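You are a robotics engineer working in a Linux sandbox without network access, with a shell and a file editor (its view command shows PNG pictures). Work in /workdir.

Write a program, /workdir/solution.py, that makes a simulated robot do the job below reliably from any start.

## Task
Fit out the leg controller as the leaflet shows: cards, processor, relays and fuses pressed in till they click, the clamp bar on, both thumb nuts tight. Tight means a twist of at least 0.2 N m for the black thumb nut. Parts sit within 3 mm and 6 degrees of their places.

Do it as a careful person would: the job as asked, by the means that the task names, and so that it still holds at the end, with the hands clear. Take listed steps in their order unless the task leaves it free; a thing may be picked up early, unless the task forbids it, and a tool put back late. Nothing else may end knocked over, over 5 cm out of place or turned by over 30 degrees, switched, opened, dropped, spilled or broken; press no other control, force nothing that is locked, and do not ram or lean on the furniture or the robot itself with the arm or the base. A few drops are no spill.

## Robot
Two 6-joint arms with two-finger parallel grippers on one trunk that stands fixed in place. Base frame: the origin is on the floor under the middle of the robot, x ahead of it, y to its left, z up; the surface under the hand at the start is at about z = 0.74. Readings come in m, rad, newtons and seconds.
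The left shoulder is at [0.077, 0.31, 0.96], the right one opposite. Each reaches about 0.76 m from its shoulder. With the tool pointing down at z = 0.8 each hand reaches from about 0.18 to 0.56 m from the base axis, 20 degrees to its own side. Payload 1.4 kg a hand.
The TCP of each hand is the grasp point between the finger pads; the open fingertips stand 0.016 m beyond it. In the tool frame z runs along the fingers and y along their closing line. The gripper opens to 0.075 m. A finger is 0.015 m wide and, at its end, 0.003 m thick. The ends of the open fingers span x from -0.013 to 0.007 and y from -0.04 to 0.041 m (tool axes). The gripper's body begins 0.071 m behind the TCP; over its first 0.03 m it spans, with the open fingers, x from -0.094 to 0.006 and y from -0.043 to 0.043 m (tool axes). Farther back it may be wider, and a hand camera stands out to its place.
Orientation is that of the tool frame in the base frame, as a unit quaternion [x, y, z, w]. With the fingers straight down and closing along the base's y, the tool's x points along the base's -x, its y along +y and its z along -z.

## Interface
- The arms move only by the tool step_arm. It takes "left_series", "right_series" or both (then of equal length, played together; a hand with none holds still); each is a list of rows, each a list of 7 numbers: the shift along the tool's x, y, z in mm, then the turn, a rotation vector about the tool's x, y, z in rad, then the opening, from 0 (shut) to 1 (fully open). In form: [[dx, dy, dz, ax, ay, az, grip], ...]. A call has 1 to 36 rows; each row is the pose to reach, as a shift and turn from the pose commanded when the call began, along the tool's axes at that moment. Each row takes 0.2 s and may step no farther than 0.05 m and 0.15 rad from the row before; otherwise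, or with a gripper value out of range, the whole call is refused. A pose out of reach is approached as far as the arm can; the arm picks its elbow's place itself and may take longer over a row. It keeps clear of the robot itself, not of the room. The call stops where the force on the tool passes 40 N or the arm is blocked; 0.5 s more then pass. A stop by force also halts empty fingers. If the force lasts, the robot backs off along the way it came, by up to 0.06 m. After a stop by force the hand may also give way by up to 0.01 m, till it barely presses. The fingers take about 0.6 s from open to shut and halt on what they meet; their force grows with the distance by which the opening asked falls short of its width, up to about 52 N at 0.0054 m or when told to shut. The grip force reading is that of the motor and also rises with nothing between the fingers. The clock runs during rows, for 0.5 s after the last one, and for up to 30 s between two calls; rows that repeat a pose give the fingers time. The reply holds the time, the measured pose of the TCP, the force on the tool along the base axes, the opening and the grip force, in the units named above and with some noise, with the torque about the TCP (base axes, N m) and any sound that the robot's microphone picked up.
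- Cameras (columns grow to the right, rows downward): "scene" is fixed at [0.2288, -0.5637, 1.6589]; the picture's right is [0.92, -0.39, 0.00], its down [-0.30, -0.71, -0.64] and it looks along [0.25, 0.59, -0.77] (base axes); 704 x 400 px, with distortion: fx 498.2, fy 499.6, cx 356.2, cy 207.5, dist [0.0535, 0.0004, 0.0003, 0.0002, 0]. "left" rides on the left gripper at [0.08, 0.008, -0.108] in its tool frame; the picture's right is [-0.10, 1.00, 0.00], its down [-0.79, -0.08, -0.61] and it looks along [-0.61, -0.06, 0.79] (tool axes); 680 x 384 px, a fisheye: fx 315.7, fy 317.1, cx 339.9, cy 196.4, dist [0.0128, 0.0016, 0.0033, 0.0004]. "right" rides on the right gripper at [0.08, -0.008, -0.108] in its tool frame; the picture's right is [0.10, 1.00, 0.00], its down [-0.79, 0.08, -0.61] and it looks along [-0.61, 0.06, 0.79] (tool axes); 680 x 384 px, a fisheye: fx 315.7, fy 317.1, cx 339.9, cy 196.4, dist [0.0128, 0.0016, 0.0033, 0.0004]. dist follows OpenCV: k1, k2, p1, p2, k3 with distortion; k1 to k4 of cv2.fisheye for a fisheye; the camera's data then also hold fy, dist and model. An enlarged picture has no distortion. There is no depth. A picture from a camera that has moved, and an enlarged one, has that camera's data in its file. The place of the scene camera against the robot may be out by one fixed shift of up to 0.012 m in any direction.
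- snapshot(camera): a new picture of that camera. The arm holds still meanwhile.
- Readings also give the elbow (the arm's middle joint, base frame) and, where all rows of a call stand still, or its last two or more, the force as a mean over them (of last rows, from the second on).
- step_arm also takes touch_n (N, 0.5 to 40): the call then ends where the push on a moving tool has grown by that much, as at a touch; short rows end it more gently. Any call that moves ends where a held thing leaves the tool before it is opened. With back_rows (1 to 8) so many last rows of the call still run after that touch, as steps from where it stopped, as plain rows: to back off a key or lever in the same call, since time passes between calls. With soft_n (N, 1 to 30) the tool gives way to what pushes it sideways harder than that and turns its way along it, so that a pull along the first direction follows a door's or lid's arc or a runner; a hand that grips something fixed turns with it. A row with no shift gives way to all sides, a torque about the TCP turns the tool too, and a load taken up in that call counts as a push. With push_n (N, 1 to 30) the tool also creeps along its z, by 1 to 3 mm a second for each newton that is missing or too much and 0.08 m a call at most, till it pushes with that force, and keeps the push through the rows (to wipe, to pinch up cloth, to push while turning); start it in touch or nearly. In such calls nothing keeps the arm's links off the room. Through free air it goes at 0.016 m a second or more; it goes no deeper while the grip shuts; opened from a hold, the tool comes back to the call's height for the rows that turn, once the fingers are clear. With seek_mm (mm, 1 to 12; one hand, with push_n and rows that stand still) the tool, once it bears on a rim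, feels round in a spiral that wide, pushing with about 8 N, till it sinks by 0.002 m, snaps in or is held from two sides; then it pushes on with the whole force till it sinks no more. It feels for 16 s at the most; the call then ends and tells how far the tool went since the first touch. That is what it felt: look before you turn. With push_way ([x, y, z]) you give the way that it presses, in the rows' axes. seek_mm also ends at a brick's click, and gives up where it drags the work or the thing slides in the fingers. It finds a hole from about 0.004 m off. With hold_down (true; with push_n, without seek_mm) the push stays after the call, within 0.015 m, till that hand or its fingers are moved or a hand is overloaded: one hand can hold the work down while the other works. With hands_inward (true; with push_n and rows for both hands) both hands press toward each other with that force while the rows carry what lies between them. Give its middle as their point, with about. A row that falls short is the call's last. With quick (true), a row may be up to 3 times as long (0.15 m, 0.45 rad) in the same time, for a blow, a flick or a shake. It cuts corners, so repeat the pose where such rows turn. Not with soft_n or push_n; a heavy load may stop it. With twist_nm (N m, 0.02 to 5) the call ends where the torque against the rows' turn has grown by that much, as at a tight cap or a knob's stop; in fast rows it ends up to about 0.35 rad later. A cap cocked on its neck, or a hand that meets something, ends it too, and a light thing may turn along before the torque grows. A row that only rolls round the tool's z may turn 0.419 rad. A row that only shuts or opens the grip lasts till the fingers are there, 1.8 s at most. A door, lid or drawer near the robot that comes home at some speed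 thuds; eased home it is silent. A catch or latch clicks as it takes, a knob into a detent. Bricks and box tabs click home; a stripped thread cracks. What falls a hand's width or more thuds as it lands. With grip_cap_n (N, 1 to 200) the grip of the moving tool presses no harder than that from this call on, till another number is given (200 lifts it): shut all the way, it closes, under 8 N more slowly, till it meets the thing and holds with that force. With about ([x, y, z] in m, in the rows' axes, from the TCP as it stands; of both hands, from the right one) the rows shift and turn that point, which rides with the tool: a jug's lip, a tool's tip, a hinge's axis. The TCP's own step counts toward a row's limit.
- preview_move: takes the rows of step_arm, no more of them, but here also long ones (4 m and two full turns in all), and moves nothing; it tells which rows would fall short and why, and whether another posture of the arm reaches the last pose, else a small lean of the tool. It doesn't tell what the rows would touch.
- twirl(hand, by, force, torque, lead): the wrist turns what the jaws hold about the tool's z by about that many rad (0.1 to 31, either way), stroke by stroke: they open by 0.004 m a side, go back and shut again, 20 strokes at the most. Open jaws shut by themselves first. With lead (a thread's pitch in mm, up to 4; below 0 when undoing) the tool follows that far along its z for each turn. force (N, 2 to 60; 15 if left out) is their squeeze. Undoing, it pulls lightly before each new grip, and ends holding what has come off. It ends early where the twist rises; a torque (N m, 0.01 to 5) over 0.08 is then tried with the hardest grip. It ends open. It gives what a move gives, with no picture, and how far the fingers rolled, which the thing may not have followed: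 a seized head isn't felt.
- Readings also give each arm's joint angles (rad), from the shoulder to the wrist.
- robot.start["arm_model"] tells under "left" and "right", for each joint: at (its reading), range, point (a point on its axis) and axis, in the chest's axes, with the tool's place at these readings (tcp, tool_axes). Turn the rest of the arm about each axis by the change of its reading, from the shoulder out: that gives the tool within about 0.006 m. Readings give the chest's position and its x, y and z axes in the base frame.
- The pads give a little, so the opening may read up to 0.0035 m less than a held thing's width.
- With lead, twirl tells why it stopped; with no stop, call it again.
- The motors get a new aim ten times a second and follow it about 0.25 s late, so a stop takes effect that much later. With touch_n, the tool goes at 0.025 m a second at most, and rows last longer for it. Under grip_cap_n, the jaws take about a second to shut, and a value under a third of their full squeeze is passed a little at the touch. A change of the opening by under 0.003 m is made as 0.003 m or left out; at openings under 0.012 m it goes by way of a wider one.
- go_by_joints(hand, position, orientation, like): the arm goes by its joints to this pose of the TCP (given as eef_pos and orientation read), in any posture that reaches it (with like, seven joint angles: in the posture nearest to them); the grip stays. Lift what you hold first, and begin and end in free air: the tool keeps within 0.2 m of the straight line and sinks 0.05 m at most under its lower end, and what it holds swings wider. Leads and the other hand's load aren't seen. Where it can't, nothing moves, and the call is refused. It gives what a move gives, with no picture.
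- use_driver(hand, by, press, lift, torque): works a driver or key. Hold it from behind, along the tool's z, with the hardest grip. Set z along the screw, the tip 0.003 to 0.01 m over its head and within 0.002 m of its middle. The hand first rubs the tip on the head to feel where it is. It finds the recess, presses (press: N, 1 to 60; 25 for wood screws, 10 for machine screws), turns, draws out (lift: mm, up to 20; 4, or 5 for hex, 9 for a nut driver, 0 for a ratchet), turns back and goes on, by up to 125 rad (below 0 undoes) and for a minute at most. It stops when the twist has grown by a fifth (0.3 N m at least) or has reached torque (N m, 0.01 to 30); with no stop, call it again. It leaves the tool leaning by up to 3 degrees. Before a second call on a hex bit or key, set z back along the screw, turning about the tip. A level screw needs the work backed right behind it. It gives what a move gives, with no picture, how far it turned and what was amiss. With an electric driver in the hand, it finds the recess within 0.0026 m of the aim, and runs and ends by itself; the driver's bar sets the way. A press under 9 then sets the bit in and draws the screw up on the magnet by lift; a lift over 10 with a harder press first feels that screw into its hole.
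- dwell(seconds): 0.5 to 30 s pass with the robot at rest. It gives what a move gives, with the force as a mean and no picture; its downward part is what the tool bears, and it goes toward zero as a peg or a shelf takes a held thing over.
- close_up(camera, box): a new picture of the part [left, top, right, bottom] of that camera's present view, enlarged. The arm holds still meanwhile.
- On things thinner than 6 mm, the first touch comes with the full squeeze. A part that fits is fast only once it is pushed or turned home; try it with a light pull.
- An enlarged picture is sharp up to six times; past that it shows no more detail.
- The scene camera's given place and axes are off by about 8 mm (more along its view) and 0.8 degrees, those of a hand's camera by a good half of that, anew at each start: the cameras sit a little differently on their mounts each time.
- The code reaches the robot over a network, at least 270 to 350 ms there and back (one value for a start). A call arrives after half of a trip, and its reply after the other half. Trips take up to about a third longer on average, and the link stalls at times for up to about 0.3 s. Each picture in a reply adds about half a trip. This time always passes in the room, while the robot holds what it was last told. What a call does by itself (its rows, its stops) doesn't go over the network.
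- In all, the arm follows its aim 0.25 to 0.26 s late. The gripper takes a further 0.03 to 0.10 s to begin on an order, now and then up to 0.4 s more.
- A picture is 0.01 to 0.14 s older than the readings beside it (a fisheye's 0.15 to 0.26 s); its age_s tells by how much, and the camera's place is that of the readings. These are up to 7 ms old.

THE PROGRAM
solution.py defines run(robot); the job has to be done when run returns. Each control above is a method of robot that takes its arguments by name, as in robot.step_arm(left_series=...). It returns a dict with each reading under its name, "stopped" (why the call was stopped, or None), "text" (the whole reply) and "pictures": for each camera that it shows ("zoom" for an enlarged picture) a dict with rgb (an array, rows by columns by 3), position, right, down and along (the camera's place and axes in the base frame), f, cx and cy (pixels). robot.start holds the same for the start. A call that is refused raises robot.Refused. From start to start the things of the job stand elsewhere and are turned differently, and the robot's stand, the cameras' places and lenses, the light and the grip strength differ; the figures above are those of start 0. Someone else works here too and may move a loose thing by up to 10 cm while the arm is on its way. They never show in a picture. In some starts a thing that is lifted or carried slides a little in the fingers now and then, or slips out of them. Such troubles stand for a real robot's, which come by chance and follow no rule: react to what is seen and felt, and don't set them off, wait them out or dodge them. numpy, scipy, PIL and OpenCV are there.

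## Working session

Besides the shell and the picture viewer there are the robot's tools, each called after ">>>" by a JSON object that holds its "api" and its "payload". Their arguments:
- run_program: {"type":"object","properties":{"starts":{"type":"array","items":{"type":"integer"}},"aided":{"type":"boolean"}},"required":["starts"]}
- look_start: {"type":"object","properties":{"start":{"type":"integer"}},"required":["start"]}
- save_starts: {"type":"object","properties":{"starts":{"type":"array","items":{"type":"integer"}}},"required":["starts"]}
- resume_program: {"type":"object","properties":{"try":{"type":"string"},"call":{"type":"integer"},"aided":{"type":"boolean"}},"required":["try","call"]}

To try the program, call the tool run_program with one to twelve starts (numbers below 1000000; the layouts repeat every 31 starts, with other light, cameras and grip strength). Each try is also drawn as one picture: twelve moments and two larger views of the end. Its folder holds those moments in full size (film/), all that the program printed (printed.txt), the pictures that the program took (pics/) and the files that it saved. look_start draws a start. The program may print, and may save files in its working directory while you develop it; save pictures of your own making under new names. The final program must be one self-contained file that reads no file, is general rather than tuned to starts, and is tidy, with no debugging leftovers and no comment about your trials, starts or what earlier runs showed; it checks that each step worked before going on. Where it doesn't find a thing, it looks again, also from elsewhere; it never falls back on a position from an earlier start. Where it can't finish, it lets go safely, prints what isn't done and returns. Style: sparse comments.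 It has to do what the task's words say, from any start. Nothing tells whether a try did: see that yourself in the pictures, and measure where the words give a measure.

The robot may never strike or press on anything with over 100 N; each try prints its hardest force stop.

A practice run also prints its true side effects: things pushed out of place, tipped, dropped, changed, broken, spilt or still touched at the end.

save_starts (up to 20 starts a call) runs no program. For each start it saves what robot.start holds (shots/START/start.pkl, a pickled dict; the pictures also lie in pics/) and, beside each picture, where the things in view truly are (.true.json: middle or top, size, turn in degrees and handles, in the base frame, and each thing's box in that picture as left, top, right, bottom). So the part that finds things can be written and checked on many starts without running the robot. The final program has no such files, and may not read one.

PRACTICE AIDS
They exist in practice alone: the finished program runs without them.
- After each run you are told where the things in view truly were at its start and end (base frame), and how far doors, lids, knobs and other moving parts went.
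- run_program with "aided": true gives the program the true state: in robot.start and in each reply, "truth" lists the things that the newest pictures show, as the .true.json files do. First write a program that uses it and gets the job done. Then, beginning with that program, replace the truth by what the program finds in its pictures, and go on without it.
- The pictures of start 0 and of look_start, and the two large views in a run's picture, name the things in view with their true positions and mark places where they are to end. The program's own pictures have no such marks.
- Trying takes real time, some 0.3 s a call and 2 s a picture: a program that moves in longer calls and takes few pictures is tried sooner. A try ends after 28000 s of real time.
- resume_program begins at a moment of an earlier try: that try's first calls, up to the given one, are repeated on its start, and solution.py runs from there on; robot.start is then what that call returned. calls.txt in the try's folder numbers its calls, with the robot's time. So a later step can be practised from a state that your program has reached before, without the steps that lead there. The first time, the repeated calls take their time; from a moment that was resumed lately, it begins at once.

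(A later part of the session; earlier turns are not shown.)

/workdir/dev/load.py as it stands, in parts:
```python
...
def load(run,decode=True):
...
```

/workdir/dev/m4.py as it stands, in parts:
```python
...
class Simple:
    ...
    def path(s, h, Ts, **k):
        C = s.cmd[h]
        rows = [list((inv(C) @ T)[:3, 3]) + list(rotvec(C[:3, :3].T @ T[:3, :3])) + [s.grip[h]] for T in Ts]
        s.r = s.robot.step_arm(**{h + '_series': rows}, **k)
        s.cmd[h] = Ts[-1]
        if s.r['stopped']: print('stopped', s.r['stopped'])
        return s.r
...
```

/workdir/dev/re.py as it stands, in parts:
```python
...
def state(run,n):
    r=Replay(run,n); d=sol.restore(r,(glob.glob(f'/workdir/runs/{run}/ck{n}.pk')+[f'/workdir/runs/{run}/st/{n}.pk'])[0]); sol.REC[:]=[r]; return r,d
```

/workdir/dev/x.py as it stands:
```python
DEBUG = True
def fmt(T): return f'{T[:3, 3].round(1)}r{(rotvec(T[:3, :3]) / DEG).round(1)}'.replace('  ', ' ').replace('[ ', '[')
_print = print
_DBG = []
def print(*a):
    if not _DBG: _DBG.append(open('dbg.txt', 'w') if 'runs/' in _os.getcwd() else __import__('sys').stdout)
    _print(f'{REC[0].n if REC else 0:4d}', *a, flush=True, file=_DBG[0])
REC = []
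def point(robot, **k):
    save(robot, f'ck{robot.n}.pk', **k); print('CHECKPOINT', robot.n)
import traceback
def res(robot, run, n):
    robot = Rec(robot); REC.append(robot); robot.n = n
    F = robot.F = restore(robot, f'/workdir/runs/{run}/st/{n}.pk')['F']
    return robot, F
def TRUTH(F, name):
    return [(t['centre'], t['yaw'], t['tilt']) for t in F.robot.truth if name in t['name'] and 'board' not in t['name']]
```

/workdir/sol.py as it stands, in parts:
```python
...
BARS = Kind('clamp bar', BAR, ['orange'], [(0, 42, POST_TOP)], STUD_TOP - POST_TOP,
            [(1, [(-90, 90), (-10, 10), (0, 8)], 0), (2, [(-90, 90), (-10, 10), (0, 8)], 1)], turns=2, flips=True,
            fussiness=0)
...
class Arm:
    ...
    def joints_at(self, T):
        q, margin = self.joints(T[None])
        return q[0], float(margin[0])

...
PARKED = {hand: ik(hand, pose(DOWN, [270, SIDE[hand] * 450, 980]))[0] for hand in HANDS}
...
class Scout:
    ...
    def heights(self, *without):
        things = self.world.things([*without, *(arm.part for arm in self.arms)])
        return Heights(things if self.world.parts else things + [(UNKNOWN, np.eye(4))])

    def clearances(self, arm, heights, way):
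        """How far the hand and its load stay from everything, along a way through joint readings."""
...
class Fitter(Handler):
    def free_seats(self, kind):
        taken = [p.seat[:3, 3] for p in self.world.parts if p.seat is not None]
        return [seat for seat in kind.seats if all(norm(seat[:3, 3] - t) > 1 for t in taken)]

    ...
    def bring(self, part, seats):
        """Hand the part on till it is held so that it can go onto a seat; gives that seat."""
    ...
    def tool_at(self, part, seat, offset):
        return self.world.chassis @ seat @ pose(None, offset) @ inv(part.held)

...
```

View /workdir/tmp/a.png

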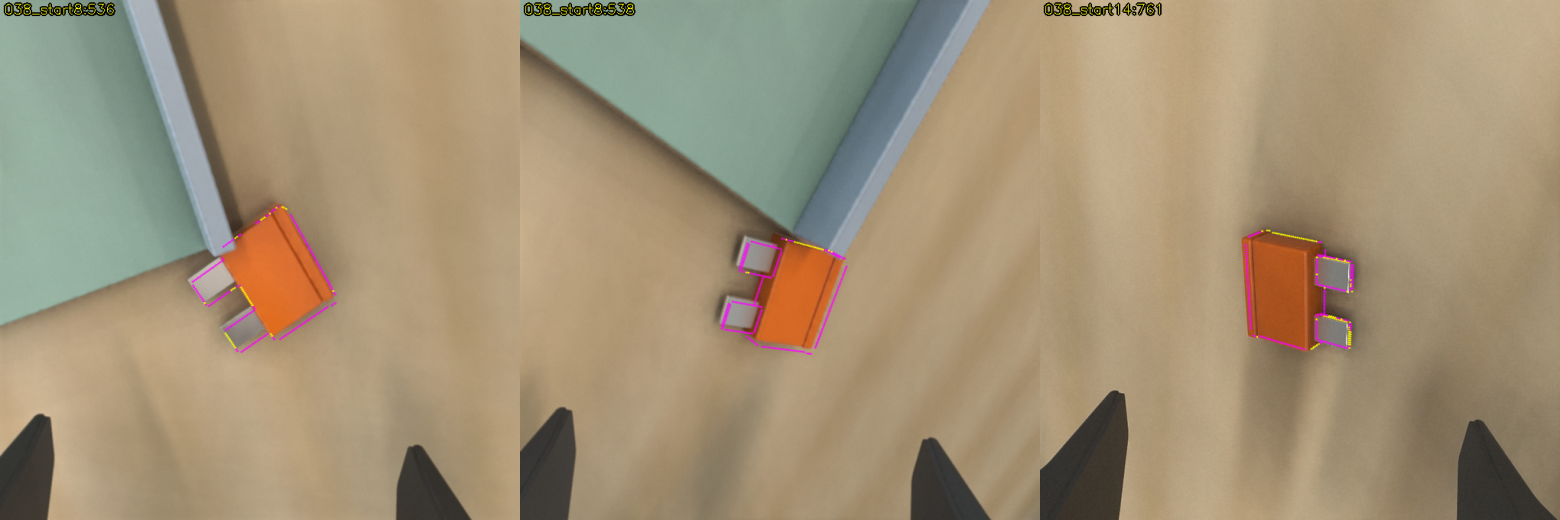

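```bash
cd /workdir; sed -n '1,70p' dev/off.py | cut -c1-190; ls runs | tr '\n' ' '; grep -n -e '^UPPER\|^ARM_BASE\|^Q_LOW\|^Q_HIGH\|^TCP_IN\|^SHOULDER\|^ELBOW\|^WRIST' src/10_geom.py; python3 - <<'E'
import json,glob,numpy as np
out=[]
for s in range(31):
    f=glob.glob(f'/workdir/shots/{s}/pics/*scene*.true.json')[0]; T=json.load(open(f))
    T=T if isinstance(T,list) else T.get('things',T)
    for t in T:
        if 'board' in t['name'] or 'chassis' in t['name'] or 'leaf' in t['name']: continue
        c=np.array(t['centre']); d=min(np.hypot(c[0]-.077,c[1]-y) for y in (.31,-.31))
        if d>0.56 or d<0.3 or c[2]<0.7: out.append((round(d*1000),s,t['name'].split()[-1],t['centre']))
for o in sorted(out,reverse=True): print(*o,end='; ')
E
```

```text
from dev.vis import *
import time,glob
class Fake:
    def __init__(s,run):
        s.L=[e for e in load(run,False) if e[1]!='note']; s.start=s.L[0][3]; s.i=1
    def nextpic(s):
        j=s.i
        while j<len(s.L) and s.L[j][1]!='close_up': j+=1
        return j
    def step_arm(s,**k):
        return s.L[s.nextpic()-1][3]
    def close_up(s,**k):
        j=s.nextpic(); s.i=j+1; r=s.L[j][3]; rgb(r['pictures']['zoom']); return r
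def truth_of(run):
    T={}
    for n,name,k,r in load(run,False):
        for t in r.get('truth') or []: T[(t['name'],tuple(np.round(np.array(t['centre'])*100)))]=t
    return list(T.values())
def survey(run):
    R=Fake(run); W=World(); views=[]; arms={h:Arm(R,h,W.estimate) for h in HANDS}
    for h in HANDS:
        a=arms[h]; a.calibrate()
        for k in range(7):
            a.play([a.aim]); v=a.look(); W.take_bearings(v); views.append(v)
            if a.settled:
                for m in (CARD_BOARD,FUSE_BOARD):
                    if m not in W.estimate.found: W.find_mark(m,v)
    W.estimate.fix(CHASSIS); W.review(views); W.find_leaflet(views)
    return W,views,arms
ERR=[]
KEY={'motor card':'purple motor card','processor':'processor','relay':'power relay','clamp bar':'clamp bar','thumb nut':'thumb nut'}
def compare(W,truth,verbose=True):
    out=[];bad=0
    tc=[x for x in truth if 'chassis' in x['name']][0]; G=W.chassis@inv(pose(rot(EZ*tc['yaw']*DEG),[tc['centre'][0]*1000,tc['centre'][1]*1000,TABLE]))
    for k in KINDS:
        key=KEY.get(k.name,k.name.replace(' ',' blade '))
        ts=[t for t in truth if key in t['name']]; ps=[p for p in W.parts if p.kind is k]
        for t in ts:
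            c=apply(G,np.array(t['centre'])*1000)
            p=min(ps,key=lambda p:norm(p.centre-c),default=None)
            if p is None or norm(p.centre-c)>15: out.append(f'MISS({k.name}@{c.round()})'); bad+=1; continue
            ps.remove(p); tl=math.acos(np.clip(p.T[2,2],-1,1))/DEG
            if k is BARS: tl=min(tl,180-tl)
            dy=wrap(yaw_of(p.T)-t['yaw']*DEG)/DEG
            if len(k.symmetries)>1: dy=(dy+90)%180-90
            if k.round or t['tilt']>45: dy=0
            ERR.append(p.centre-c); e=norm(p.centre-c); w=abs(tl-t['tilt'])>10 or abs(dy)>10; bad+=w
            out.append(f'{k.name[:3]}:{p.score:.2f}/{e:.0f}'+(f'WRONG({tl:.0f} vs {t["tilt"]},{dy:.0f})' if w else ''))
        for p in ps: out.append(f'FALSE({k.name}@{p.centre.round()} {p.score:.2f})'); bad+=1
    return ' '.join(out),bad
if __name__=='__main__':
    runs=[r.split('/')[-1] for a in sys.argv[2:] for r in sorted(glob.glob(f'runs/{a}*'))]
    sol.DEBUG=sys.argv[1]=='v'
    for run in runs:
        t=time.time(); W,views,arms=survey(run); t1=time.time(); truth=truth_of(run)
        s=run+' '
        for m,key in ((CHASSIS,'chassis'),(CARD_BOARD,'card board'),(FUSE_BOARD,'relay board')):
            tt=[x for x in truth if key in x['name']]
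            if m not in W.estimate.found: s+=f'NO {key} '
            elif tt:
                T=W.estimate.place(m); s+=f"{(T[:2,3]-np.array(tt[0]['centre'][:2])*1000).round()}/{wrap(yaw_of(T)-tt[0]['yaw']*DEG)/DEG:.1f} "
        print(s,[T[:3,3].round() for _,T in W.fixtures],[getattr(a,'white',None) for a in arms.values()],round(t1-t,1))
        if sys.argv[1]!='m':
            W.find_parts(views,*BENCH); print('  ',compare(W,truth)[0],round(time.time()-t1,1),np.median(ERR,0),np.std(ERR,0)); ERR.clear()
            if sys.argv[1]=='v': mont([draw(v,W.things()) for v in views if v is not views[5] and v is not views[12]],'tmp/a.png',4,.75)
003_start0 004_start0 005_start0 005_start18 006_start12 006_start8 007_start18 008_start18 009_start18 010_start18 011_start18 012_start18 013_start18 014_start18 015_start18 016_start18 017_start0 017_start14 018_start34 018_start37 018_start39 018_start43 018_start46 018_start48 018_start50 018_start52 018_start58 018_start60 019_start0 019_start9 020_start0 020_start9 021_start0 021_start14 021_start20 021_start9 022_start0 022_start14 022_start20 022_start9 023_start0 024_start0 025_start0 025_start14 025_start20 025_start9 026_start0 026_start14 027_start0 028_start0 029_start0 029_start9 030_start0 031_start0 031_start14 031_start8 031_start9 032_start0 032_start14 032_start8 032_start9 033_start8 034_start0 034_start9 035_start0 036_start9 037_start0 038_start0 038_start14 038_start8 038_start9 100:ARM_BASE = {'left': np.array([60., 300., 960.]), 'right': np.array([60., -300., 960.])}
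101:SHOULDER, UPPER, FORE, ELBOW_BEND, WRIST = 20.0, 264.0, 252.3, 0.2402, 74.0
102:TCP_IN_WRIST = np.array([44.0, 0.0, 166.3])
103:Q_LOW = np.array([-2.4, -1.536, 0.035, -1.536, -1.536, -2.059])
104:Q_HIGH = np.array([2.4, 2.059, 2.75, 1.536, 1.536, 2.059])
669 14 fuse [0.745, -0.345, 0.744]; 622 6 fuse [0.643, -0.051, 0.756]; 606 30 nut [0.647, 0.103, 0.747]; 581 20 nut [0.626, 0.119, 0.758]; 573 29 relay [0.616, -0.117, 0.762]; 572 13 nut [0.644, 0.383, 0.747]; 571 23 nut [0.648, 0.308, 0.747]; 571 15 fuse [0.648, -0.302, 0.744]; 571 10 nut [0.632, 0.446, 0.747]; 570 17 nut [0.645, 0.258, 0.747]; 570 6 nut [0.645, 0.265, 0.747]; 570 0 nut [0.646, 0.341, 0.747]; 563 8 relay [0.597, -0.094, 0.758]; 563 1 relay [0.609, -0.494, 0.754]; 562 0 fuse [0.637, -0.267, 0.756]; 561 8 fuse [0.635, -0.369, 0.744]; 560 16 module [0.554, -0.016, 0.763]; 
```

```bash
cd /workdir; grep ' way ' runs/038_start9/dbg.txt | awk '$1>600' | head -3; cat > /tmp/t.py <<'E'
import sys; sys.path.insert(0,'/workdir')
from dev.re import *
from sol import *
run='038_start9'
n=max(int(f[:-3]) for f in __import__('os').listdir(f'/workdir/runs/{run}/st') if int(f[:-3])<=614)
r,d=state(run,n); F=d['F']; arm=F.arms[1]; part=arm.part
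seat=F.bring(part,F.free_seats(BARS)); T=F.tool_at(part,seat,[0,0,45]); q,m=arm.joints_at(T)
print(fmt(T),q,m,arm.q,fmt(part.pose))
H=F.heights(); up=np.array([0,-1.,0,0,0,0])
for way in ([arm.q,q],[arm.q,arm.q+.45*up,q+.45*up,q]):
    print(F.clearances(arm,H,way)[0].round())
print(F.arms[0].q, PARKED)
E
export OMP_NUM_THREADS=1 OPENBLAS_NUM_THREADS=1; python3 /tmp/t.py; dev/lg 038_start14 426 690 | grep -v -e miss -e shut -e bring | head -70
```

```text
 611 TROUBLE Trouble the right arm has no free way 
 614 TROUBLE Trouble the right arm has no free way 
 617 TROUBLE Trouble the right arm has no free way 
 613   bring right 3.8 3.8 False
 613 [565.6 -33.5 781.4]r[-110.2 -110.1 -30. ] [0.27 1.23 0.89 0.86 0.55 1.89] 0.16991529004893557 [ 0.51  0.69  1.93 -0.86  1.16  0.34] [369.9 113.3 852.2]r[-31.1 72.8 95.2]
 613 [ 24.  24.  25.  26.  28.  30.  32.  35.  38.  41.  44.  47.  50.  53.  47.  39.  33.  23.  17.  12.   6.   1.  -4.  -9. -13. -13. -14. -19. -20. -23. -26. -29. -28.
 -30. -31. -34. -31. -33. -50. -54. -57. -60. -62. -65.]
 613 [ 24.  40.  57.  73.  90. 107. 125. 142. 159. 177. 195. 212. 222. 222. 223. 224. 225. 225. 226. 226. 226. 226. 226. 226. 225. 224. 223. 223. 222. 220. 219. 218. 217.
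 215. 214. 213. 212. 211. 210. 209. 208. 208. 208. 208. 208. 208. 209. 207. 204. 201. 201. 198. 196. 200. 198. 191. 183. 183. 168. 147. 127. 106.  86.  60.  35.  15.
  -5. -25. -45. -65.]
 613 [ 0.54  0.09  1.74  1.31 -0.01  0.54] {'left': array([0.53, 0.09, 1.74, 1.32, 0.  , 0.53]), 'right': array([-0.53,  0.09,  1.74,  1.32,  0.  , -0.53])}
 426 time relay 506 53
 431 inspect relay 0.43 0.86 [393.5 -215.2 753.8]r[-89.9 8.3 -7.8] 5 [1.1 0.2 3. ]
 431 plan relay 7.8 ('right', '[0. -6.1 1.5]r[-58.1 -58.1 -75.7]', 22.0, '[393.8 -213.6 760.2]r[-130.1 -108.6 -16.7]')
 445 pushed? 0.3 0.47 [ 3.2 -2.1 5.4]
 464 offset [1.5 0.1 35.2]r[0.1 -0. -0.3]
 467 pushed? 0.43 0.43 [-0.2 -0.1 0.7]
 467 offset [-0.2 1.1 19.5]r[-0. 0.1 -0.2]
 472 landed [-0.9 1.3 10.2]r[0.2 0.2 0. ] [0. 0.]
 475 offset [-0.2 0.1 6.7]r[0. -0.2 0.2]
 476 press 12 [2.4 0.2 -1.2]r[0.2 0.6 -0. ] [-2.5 1.96 12.22] 0.29
 477 ! stopped in row 3 (left hand): the arm was blocked; the commanded pose is now the measured one None
 479 offset [-0.1 0.1 5.6]r[0.2 0.1 0.2]
 484 pushed? 0.4 0.4 [ 1.8 1.3 -0.3]
 486 inspect relay 0.64 0.42 [612.7 30.2 779.3]r[-1.5 0.1 179.5] 1 [ 0.3 1.4 -0.2]
 486 stands [0.5 0.8 4.7]r[-0. -1. 0.1]
 496 ! stopped in row 9 (left hand): the arm was blocked (hand on something outside); the commanded pose is now the measured one None
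 502 inspect relay 0.66 0.53 [612.8 28.6 777.9]r[0.3 1.4 -0.6] 2 [ 0.4 -1.6 -1.4]
 502 TROUBLE Trouble the relay is not home 
 506 pushed? 0.4 0.53 [ 0.9 1.7 -0.6]
 508 pushed? 0.39 0.47 [ 0.4 -0.8 -1.4]
 508 inspect relay 0.61 0.65 [613.2 30.7 778.2]r[0.8 1.5 -0.3] 1 [0.4 2.1 0.3]
 508 stands [0.4 -0. 3.6]r[0.8 1.5 0.1]
 518 ! stopped in row 9 (left hand): the arm was blocked (hand on something outside); the commanded pose is now the measured one None
 524 inspect relay 0.69 0.49 [613.5 30.3 777.5]r[-0.9 0.3 179.7] 2 [ 0. -0.3 -0.7]
 524 plan relay 4.8 ('left', '[6.8 0. 32. ]r[166.3 0. -68.9]', 28.0, '[606.3 30.4 809.4]r[0.2 134.4 -0.4]')
 541 offset [9.3 -5.7 30.7]r[-0.6 -2.1 0. ]
 544 offset [-1.6 1.5 21. ]r[-0.1 2.7 -0.2]
 550 landed [-1.1 -1.3 9.1]r[-0.2 -0.1 0.4] [0. 0.]
 553 offset [-0.2 -0.3 6.6]r[0.7 0.3 0.2]
 554 ! stopped in row 20 (left hand): the arm was blocked; the commanded pose is now the measured one None
 556 offset [-0.1 -0.3 5.1]r[0.8 0.6 0.3]
 561 pushed? 0.39 0.38 [ 1.4 0.3 -0.9]
 564 inspect relay 0.69 0.42 [613. 31.2 778.7]r[1.6 1.2 179.6] 2 [ 0.2 0.4 -0.4]
 564 stands [0.5 0.3 4.1]r[-0.8 1. -0.1]
 575 ! stopped in row 9 (left hand): the arm was blocked (hand on something outside); the commanded pose is now the measured one None
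 582 inspect relay 0.66 0.43 [612.8 31. 778.4]r[0.9 0.7 179.8] 1 [-0.2 -0.2 -0.3]
 582 TROUBLE Trouble the relay is not home 
 589 inspect relay 0.67 0.44 [612.7 30.9 778.4]r[-0.6 0.6 -0.3] 0 [-0.1 -0.1 -0.1]
 589 stands [0.2 0. 3.8]r[-0.6 0.6 -0. ]
 599 ! stopped in row 9 (left hand): the arm was blocked (hand on something outside); the commanded pose is now the measured one None
 603 pushed? 0.36 0.37 [-0. -0.2 0.1]
 606 inspect relay 0.65 0.45 [612.3 31.6 778.8]r[-1.1 -0.8 -0.2] 1 [-0.5 0.8 0.4]
 606 plan relay 6.2 ('left', '[-6.8 0. 32. ]r[0. 135. 0.]', 28.0, '[605.1 32.2 810.7]r[-0.3 134.2 -1.4]')
 623 offset [-6.2 2.7 33.5]r[0.2 1.5 -0.3]
 627 pushed? 0.44 0.45 [-0. 0.2 0. ]
 627 offset [-1.8 0.3 18.4]r[0.2 0.3 -0. ]
 631 landed [0.9 -1.6 10.5]r[-0.1 -0.4 -0.3] [0. 0.]
 634 pushed? 0.44 0.43 [-1.2 -1.8 -0.4]
 634 offset [-0.2 0. 6.2]r[-0.8 -0.1 -0.3]
 635 ! stopped in row 21 (left hand): the arm was blocked; the commanded pose is now the measured one None
 637 pushed? 0.41 0.4 [ 0.6 0.2 -0.1]
 637 offset [-0.4 -0. 4.7]r[-0.8 -0.4 -0.2]
 642 pushed? 0.41 0.45 [0.1 0.5 0.2]
 645 inspect relay 0.65 0.45 [612.3 30.6 778.5]r[-1.8 1.8 179.7] 1 [ 0.1 0.7 -0.1]
 645 stands [0.1 0.1 3.9]r[-1.1 -1.1 -0. ]
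 657 ! stopped in row 9 (left hand): the arm was blocked (hand on something outside); the commanded pose is now the measured one None
 663 inspect relay 0.65 0.45 [612.7 30.5 776.9]r[1.1 1.5 -0.2] 3 [ 0.8 -0.4 -1.6]
 663 TROUBLE Trouble the relay is not home 
 667 pushed? 0.43 0.52 [0.9 1.8 0.1]
 669 inspect relay 0.57 0.67 [611.9 30.3 779.8]r[2.6 -0.7 179.8] 1 [-0.8 -0.1 2.9]
 669 stands [-0.4 -0.6 5.2]r[0.4 1.7 0.1]
 679 ! stopped in row 9 (left hand): the arm was blocked (hand on something outside); the commanded pose is now the measured one None
 685 pushed? 0.34 0.49 [ 0.2 -0. 0. ]
 685 inspect relay 0.65 0.55 [613.2 30.7 775.2]r[-3.6 -1.6 -0.5] 5 [ 0.9 0.9 -4.6]
 685 time relay 780 86
 690 inspect red fuse 0.57 0.44 [481.7 -177.5 757.4]r[-5.2 -88.4 -6.8] 2 [-0.7 0.6 0.4]
 690 plan red fuse 10.9 ('right', '[13.6 -3.7 5.1]r[61.5 -80.2 -80.2]', 31.8, '[476.5 -180.8 769.1]r[-110.4 126.8 17.2]')
```

```bash
cd /workdir && wc -l src/*.py && ls dev runs | tail -60 && cat build.py
```

```text
   159 src/10_geom.py
   141 src/20_model.py
   133 src/25_things.py
    64 src/27_kinds.py
   278 src/30_vision.py
   144 src/35_search.py
   344 src/40_arm.py
   158 src/45_space.py
   285 src/50_world.py
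   309 src/55_grasps.py
   160 src/60_moves.py
   180 src/65_hands.py
   335 src/70_job.py
     8 src/80_run.py
  2698 total
012_start18
013_start18
014_start18
015_start18
016_start18
017_start0
017_start14
018_start34
018_start37
018_start39
018_start43
018_start46
018_start48
018_start50
018_start52
018_start58
018_start60
019_start0
019_start9
020_start0
020_start9
021_start0
021_start14
021_start20
021_start9
022_start0
022_start14
022_start20
022_start9
023_start0
024_start0
025_start0
025_start14
025_start20
025_start9
026_start0
026_start14
027_start0
028_start0
029_start0
029_start9
030_start0
031_start0
031_start14
031_start8
031_start9
032_start0
032_start14
032_start8
032_start9
033_start8
034_start0
034_start9
035_start0
036_start9
037_start0
038_start0
038_start14
038_start8
038_start9
import sys,glob
def build(main=None,out='solution.py',only=None):
    s=''
    for f in sorted(glob.glob('/workdir/src/*.py')):
        s+=open(f).read().rstrip('\n')+'\n\n\n'
    s=s.rstrip('\n')+'\n'
    open('/workdir/sol.py','w').write(s)
    if main:
        s+='\n\n'+open('/workdir/dev/rec.py').read()+'\n\n'+open('/workdir/dev/x.py').read()+'\n\n'+open(main).read()
    if out: open('/workdir/'+out,'w').write(s)
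if __name__=='__main__':
    a=sys.argv[1] if len(sys.argv)>1 else 'lib'
    if a=='lib': build(None,None)
    elif a=='final': build()
    else: build(a)
```

```bash
cd /workdir && cat src/70_job.py src/80_run.py
```

```text
# ---------------------------------------------------------------- the job

class Fitter(Handler):
    def free_seats(self, kind):
        taken = [p.seat[:3, 3] for p in self.world.parts if p.seat is not None]
        return [seat for seat in kind.seats if all(norm(seat[:3, 3] - t) > 1 for t in taken)]

    def route(self, part, seats):
        return Route(self.arms, self.heights(part), part.kind, [self.world.chassis @ seat for seat in seats],
                     self.failed[part.kind])

    def choose(self, kind):
        """The loose part of that kind that is to be fitted next, looked at closely."""
        world = self.world
        for _ in range(2):
            if not world.loose(kind):
                self.survey()
        if not world.loose(kind):
            raise Trouble(f'no {kind.name} was found')
        part = min(world.loose(kind), key=lambda p: (not world.over_chassis(p.centre), len(p.tried), -p.centre[2]))
        self.inspect(part)
        return part

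    def fetch(self, part, seats):
        heights = self.heights(part)
        part.T = heights.settled(part.model, part.T)
        cost, arm, grasp = self.route(part, seats).start(part, heights, part.tried)
        DEBUG and print('  plan', part.kind.name, round(cost, 1), arm and (arm.hand, fmt(grasp.T), float(grasp.width), fmt(part.T @ grasp.T)))
        if arm is None:
            part.tried.append(np.eye(4))
            raise Trouble(f'the {part.kind.name} cannot be gripped')
        self.pick(part, arm, grasp)

    def bring(self, part, seats):
        """Hand the part on till it is held so that it can go onto a seat; gives that seat."""
        kind = part.kind
        route = self.route(part, seats)
        for _ in range(8):
            T = inv(part.held)
            lever = norm((T[:3, 3] + 8 * T[:3, 2])[:2] * (1 - T[:2, 1] ** 2))
            hold = Grasps(T[None], *np.array([[part.width], [0], [lever], [0]]))
            direct = np.minimum(route.seat_costs(part.arm, hold), route.seat_costs(part.arm, hold, 3) + 2)[:, :, 0]
            direct += route.shunning(part.arm, hold)
            cost, _, grasp, place = route.handover(part.arm, hold, direct.min())
            DEBUG and print('  bring', part.arm.hand, round(direct.min(), 1), round(cost, 1), grasp is not None and (fmt(grasp.T), fmt(place)))
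            if grasp is not None:
                self.hand_over(part, grasp, place)
            elif np.isfinite(cost):
                i, k = np.unravel_index(direct.argmin(), direct.shape)
                return seats[i] @ kind.symmetries[k]
            else:
                break
        raise Awkward(f'the {kind.name} is held awkwardly')

    def tool_at(self, part, seat, offset):
        return self.world.chassis @ seat @ pose(None, offset) @ inv(part.held)

    def to_seat(self, part, seat):
        """The part's pose in its seat's frame."""
        return part.kind.nearest(inv(self.world.chassis @ seat) @ part.pose, np.eye(4))

    def stands_in(self, part, seat):
        T = self.to_seat(part, seat)
        return norm(T[:2, 3]) < 3.5 and -4 < T[2, 3] < part.kind.travel - 1.5 and angle(T[:3, :3], np.eye(3)) < 10 * DEG

    def watch(self, part, seat, track=True):
        """Look how the held part stands to its seat; gives its offset."""
        if part.arm.empty:
            self.lose(part, 'has left the fingers')
        view = self.look(part.arm, apply(self.world.chassis @ seat, [0, 0, 10]), 80 + part.model.radius)
        if track:
            self.track(part, view)
        DEBUG and print('    offset', fmt(self.to_seat(part, seat)))
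        return self.to_seat(part, seat)[:3, 3]

    def hover(self, part, seat):
        self.park(self.other(part.arm))
        self.go(part.arm, self.tool_at(part, seat, [0, 0, part.kind.travel + 25]))
        self.watch(part, seat)

    def land(self, part, seat, aside):
        """Lower the part into its seat's mouth, or lightly onto the rim."""
        arm, top = part.arm, part.kind.travel
        arm.glide(self.tool_at(part, seat, [*aside, top + 10]), 9, 4, within=2.5, tries=1)
        self.watch(part, seat)
        arm.glide(self.tool_at(part, seat, [*aside, top + 2]), 4.5, 2, within=1.2)
        arm.glide(self.tool_at(part, seat, [*aside, top - 2]), 2.2, 2, tries=0)
        self.world.estimate.touch()
        DEBUG and print('    landed', fmt(self.to_seat(part, seat)), aside)

    def bear(self, part, seat, offset, force):
        part.arm.push(self.tool_at(part, seat, offset), force, (self.world.chassis @ seat)[:3, 3])

    def lift_off(self, part, seat):
        """Raise the part from its seat; False if the seat holds on to it."""
        part.arm.relax()
        x, y, _ = self.to_seat(part, seat)[:3, 3]
        return part.arm.glide(self.tool_at(part, seat, [x, y, part.kind.travel + 14]), 6, 3, tries=0)

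    def enter(self, part, seat, aside):
        """Bear on the part, and feel round if need be; gives whether it has sunk into its slots."""
        arm, top = part.arm, part.kind.travel
        for feeling in (False, True):
            self.bear(part, seat, [*aside, top - 2], 8)
            if feeling:
                arm.feel(10, 3 if part.kind is PROCESSORS else 4)
            else:
                arm.relax()
            *off, height = self.watch(part, seat, track=False)
            if 'snap' in arm.heard or (norm(off) < 5 and -4 < height < top - (1.5 if feeling else 2.5)):
                return True
            if norm(off) > 6:
                break
        return False

    def press(self, arm, T, at):
        """Push harder and harder till a click is heard; gives whether it was."""
        for force in (12, 15, 18, 21, 25, 30):
            try:
                if 'snap' in arm.heard or not arm.push(T, force, at):
                    break
            except Trouble:
                break
            DEBUG and print('    press', force, fmt(inv(T) @ arm.pose), arm.force, round(angle(arm.aim[:3, :3], arm.reading[:3, :3]), 2))
        arm.relax()
        return 'snap' in arm.heard

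    def plug_in(self, part, seat):
        """Set the part into its slots and press it; gives whether it has clicked."""
        arm, aside = part.arm, np.zeros(2)
        arm.heard = ''
        for _ in range(3):
            self.land(part, seat, aside)
            if self.enter(part, seat, aside):
                if self.press(arm, self.tool_at(part, seat, [0, 0, 1]), (self.world.chassis @ seat)[:3, 3]):
                    return True
                self.watch(part, seat)
                if self.stands_in(part, seat):
                    return False
            if not self.lift_off(part, seat):
                return False
            aside = self.random.uniform(-1.2, 1.2, 2)
        self.failed[part.kind].append((arm.hand, inv(part.held)))
        raise Trouble(f'the {part.kind.name} does not find its slots')

    def push_home(self, part, seat):
        """Press a part that stands in its slots with the shut fingertips; gives whether it has clicked."""
        rise = max(self.to_seat(part, seat)[2, 3], 0)
        crown = apply(self.world.chassis @ seat, part.kind.crown)
        arm, T = fingertip_pose(self.arms, self.heights(part), crown)
        self.park(self.other(arm))
        arm.opening, arm.heard = 0.0, ''
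        self.go(arm, shifted(T, (rise + 30) * EZ))
        for height, stride in ((12, 9), (2, 5)):
            self.look(arm, crown, 100)
            arm.glide(shifted(T, (rise + height) * EZ), stride, 3, within=2)
        self.world.estimate.touch()
        arm.push(shifted(T, rise * EZ), 8, crown)
        clicked = self.press(arm, shifted(T, EZ), crown)
        self.withdraw(arm, EZ, 35)
        return clicked

    def lay_bar(self, part, seat):
        """Put the bar down over both studs."""
        arm = part.arm
        for aside in (0, 0, 2.5, -2.5, 5, -5):
            self.land(part, seat, [aside, 0])
            arm.feel(8, 3)
            height = self.watch(part, seat)[2]
            if 3 < height < part.kind.travel - 4:
                self.bear(part, seat, [0, 0, 0], 6)
                height = self.watch(part, seat)[2]
                arm.relax()
            ends = apply(self.to_seat(part, seat), [(x, 0, 0) for x, _ in POSTS])
            if height < 3.5 and ends[:, 2].max() < 9:
                return
            self.withdraw(arm, EZ, part.kind.travel + 22 - min(ends[:, 2]))
        self.failed[BARS].append((arm.hand, inv(part.held)))
        raise Trouble('the clamp bar does not go over the studs')

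    def start_nut(self, part, seat):
        """Slip a nut over the end of its stud."""
        arm, aside = part.arm, np.zeros(2)
        for _ in range(4):
            self.land(part, seat, aside)
            self.bear(part, seat, [*aside, part.kind.travel - 2], 5)
            arm.feel(8, 3)
            *off, height = self.watch(part, seat, track=False)
            if (norm(off) < 3.5 and 0 < height < part.kind.travel - 2.5) or not self.lift_off(part, seat):
                return
            aside = self.random.uniform(-1.2, 1.2, 2)
        self.failed[NUTS].append((arm.hand, inv(part.held)))
        raise Trouble('the thumb nut does not go onto its stud')

    def nut_height(self, part, seat, arm):
        """Look how high a nut stands on its stud."""
        self.world.estimate.touch()
        view = self.look(arm, part.centre, 100)
        rise = self.to_seat(part, seat)[2, 3]
        part.T = self.sight(part, self.world.chassis @ seat @ pose(None, rise * EZ), view, 3)
        if not self.stands_in(part, seat):
            raise Trouble('the thumb nut is not on its stud')
        DEBUG and print('    nut', fmt(self.to_seat(part, seat)))
        return self.to_seat(part, seat)[2, 3]

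    def wrench(self, arm, aims, friction):
        """Turn step by step with the full grip; gives whether the twist has come up to the mark twice."""
        arm.grip(0)
        twists = []
        for T in aims:
            if arm.send([T] * 3):
                break
            twists.append(arm.twist - friction)
            if sum(twist > NUT_TWIST for twist in twists) == 2:
                break
        DEBUG and print('    twists', round(friction, 2), np.round(twists, 2))
        return sum(twist > NUT_TWIST for twist in twists) == 2

    def tighten(self, part, seat):
        """Run a nut down with a grip so light that it slips at the end, then pull it tight; gives whether it is."""
        arm, stroke = nut_strokes(self.arms, self.heights(part), self.world.chassis @ seat)
        stroke, rise = inv(self.world.chassis @ seat) @ stroke, self.to_seat(part, seat)[2, 3]
        drop = PITCH * (len(stroke) - 1) * STROKE_STEP / (2 * math.pi)

        def poses(lift=0):
            return self.world.chassis @ seat @ pose(None, (max(rise - 1, 0) + lift) * EZ) @ stroke

        self.park(self.other(arm))
        arm.opening = NUT_WIDTH + 18
        self.go(arm, poses(40)[0])
        rise = self.nut_height(part, seat, arm)
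        arm.glide(poses(15)[0], 9, 4, within=2.5, tries=1)
        frictions, down, tight = [], False, False
        for k in range(int(2 * NUTS.travel / drop)):
            if k % 3 == 0:
                rise = self.nut_height(part, seat, arm)
            if not arm.glide(poses()[0], 8, 3, within=1.5):
                raise Trouble('the fingers did not get round the thumb nut')
            aims = [arm.command(T) for T in poses()]
            if frictions and (down or rise < 1.3 + drop):
                tight = self.wrench(arm, aims[1:], np.median(frictions))
            else:
                arm.grip(0, cap=15)
                stopped = arm.send(aims + aims[-1:] * 2)
                down = bool(stopped) or arm.twist > np.median(frictions or [np.inf]) + 0.1
                DEBUG and print('    stroke', k, round(rise, 1), round(arm.gap, 1), arm.twist, down)
            if arm.gap < NUT_WIDTH - 4:
                self.lose(part, 'has left its stud')
            arm.relax()
            arm.grip(NUT_WIDTH + 18)
            if tight:
                break
            rise -= drop
            turn = int(np.argmin([angle(T[:3, :3], arm.aim[:3, :3]) for T in aims]))
            arm.play([arm.command(T) for T in poses()[turn::-1]] + [arm.command(poses()[0])] * 2)
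            frictions.append(abs(arm.twist))
        self.withdraw(arm, EZ, 30)
        return tight and self.nut_height(part, seat, arm) < 2.8

    def finish(self, part, seats):
        """Bring home a part that has been left standing in one of the seats; gives whether it is home now."""
        kind = part.kind
        for seat in seats:
            DEBUG and norm(self.to_seat(part, seat)[:3, 3]) < 30 and print('  stands', fmt(self.to_seat(part, seat)))
            if self.stands_in(part, seat):
                if kind is BARS:
                    home = np.abs(apply(self.to_seat(part, seat), [(x, 0, 0) for x, _ in POSTS])[:, 2]).max() < 4
                elif kind is NUTS:
                    home = self.tighten(part, seat)
                else:
                    home = self.push_home(part, seat)
                    if not home:
                        self.inspect(part)
                        home = norm(self.to_seat(part, seat)[:3, 3]) < 1.5
                part.seat = seat if home else None
        return part.seat is not None

    def fit(self, kind):
        """Put one part of that kind in its place."""
        seats = self.free_seats(kind)
        part = next((arm.part for arm in self.arms if arm.part), None) or self.choose(kind)
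        if not part.arm:
            if self.finish(part, seats):
                return
            self.fetch(part, seats)
        seat = self.bring(part, seats)
        self.hover(part, seat)
        clicked = {BARS: self.lay_bar, NUTS: self.start_nut}.get(kind, self.plug_in)(part, seat)
        if clicked:
            part.seat = seat
        self.let_go(part.arm, part.width)
        if not clicked:
            self.inspect(part)
            if not self.finish(part, seats):
                raise Trouble(f'the {kind.name} is not home')

    def regain(self, trouble):
        """Bring the hands into free air and find out how things stand."""
        for arm in self.arms:
            arm.relax()
            if not arm.part and arm.opening < arm.gap - 1:
                arm.grip(arm.gap + 2 * RELEASE)
            if self.clearances(arm, self.heights(), [arm.q, arm.q])[0].min() < 12:
                self.withdraw(arm, EZ if arm.part else way_up(arm.pose), 40)
                arm.play([arm.aim] * 2)
        if isinstance(trouble, Lost):
            self.search_near(trouble.point, 110)
        for part in [arm.part for arm in self.arms if arm.part]:
            if isinstance(trouble, Awkward):
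                self.set_down(part)
            else:
                self.check_hold(part)

    def clear_away(self):
        """Lay down whatever is still held, and draw both hands back."""
        for arm in self.arms:
            if arm.part:
                self.set_down(arm.part)
        for arm in self.arms:
            self.park(arm)

    def persist(self, action, *args):
        """Do a step, and try again after whatever goes wrong; gives whether it is done."""
        for _ in range(14):
            try:
                if self.trouble:
                    self.regain(self.trouble)
                    self.trouble = None
                action(*args)
                return True
            except Exception as error:
                DEBUG and print('TROUBLE', type(error).__name__, error, '' if isinstance(error, Trouble) else traceback.format_exc()[-700:])
                self.trouble = error
        print('Giving up:', self.trouble)
        return False
def run(robot):
    fitter = Fitter(robot)
    left = [kind for kind in KINDS for _ in kind.seats]
    if fitter.persist(fitter.ready) and fitter.persist(fitter.survey):
        while left and fitter.persist(fitter.fit, left[0]):
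            left.pop(0)
    fitter.persist(fitter.clear_away)
    print('Not done: ' + ', '.join(kind.name for kind in left) if left else 'The leg controller is fitted out.')
```

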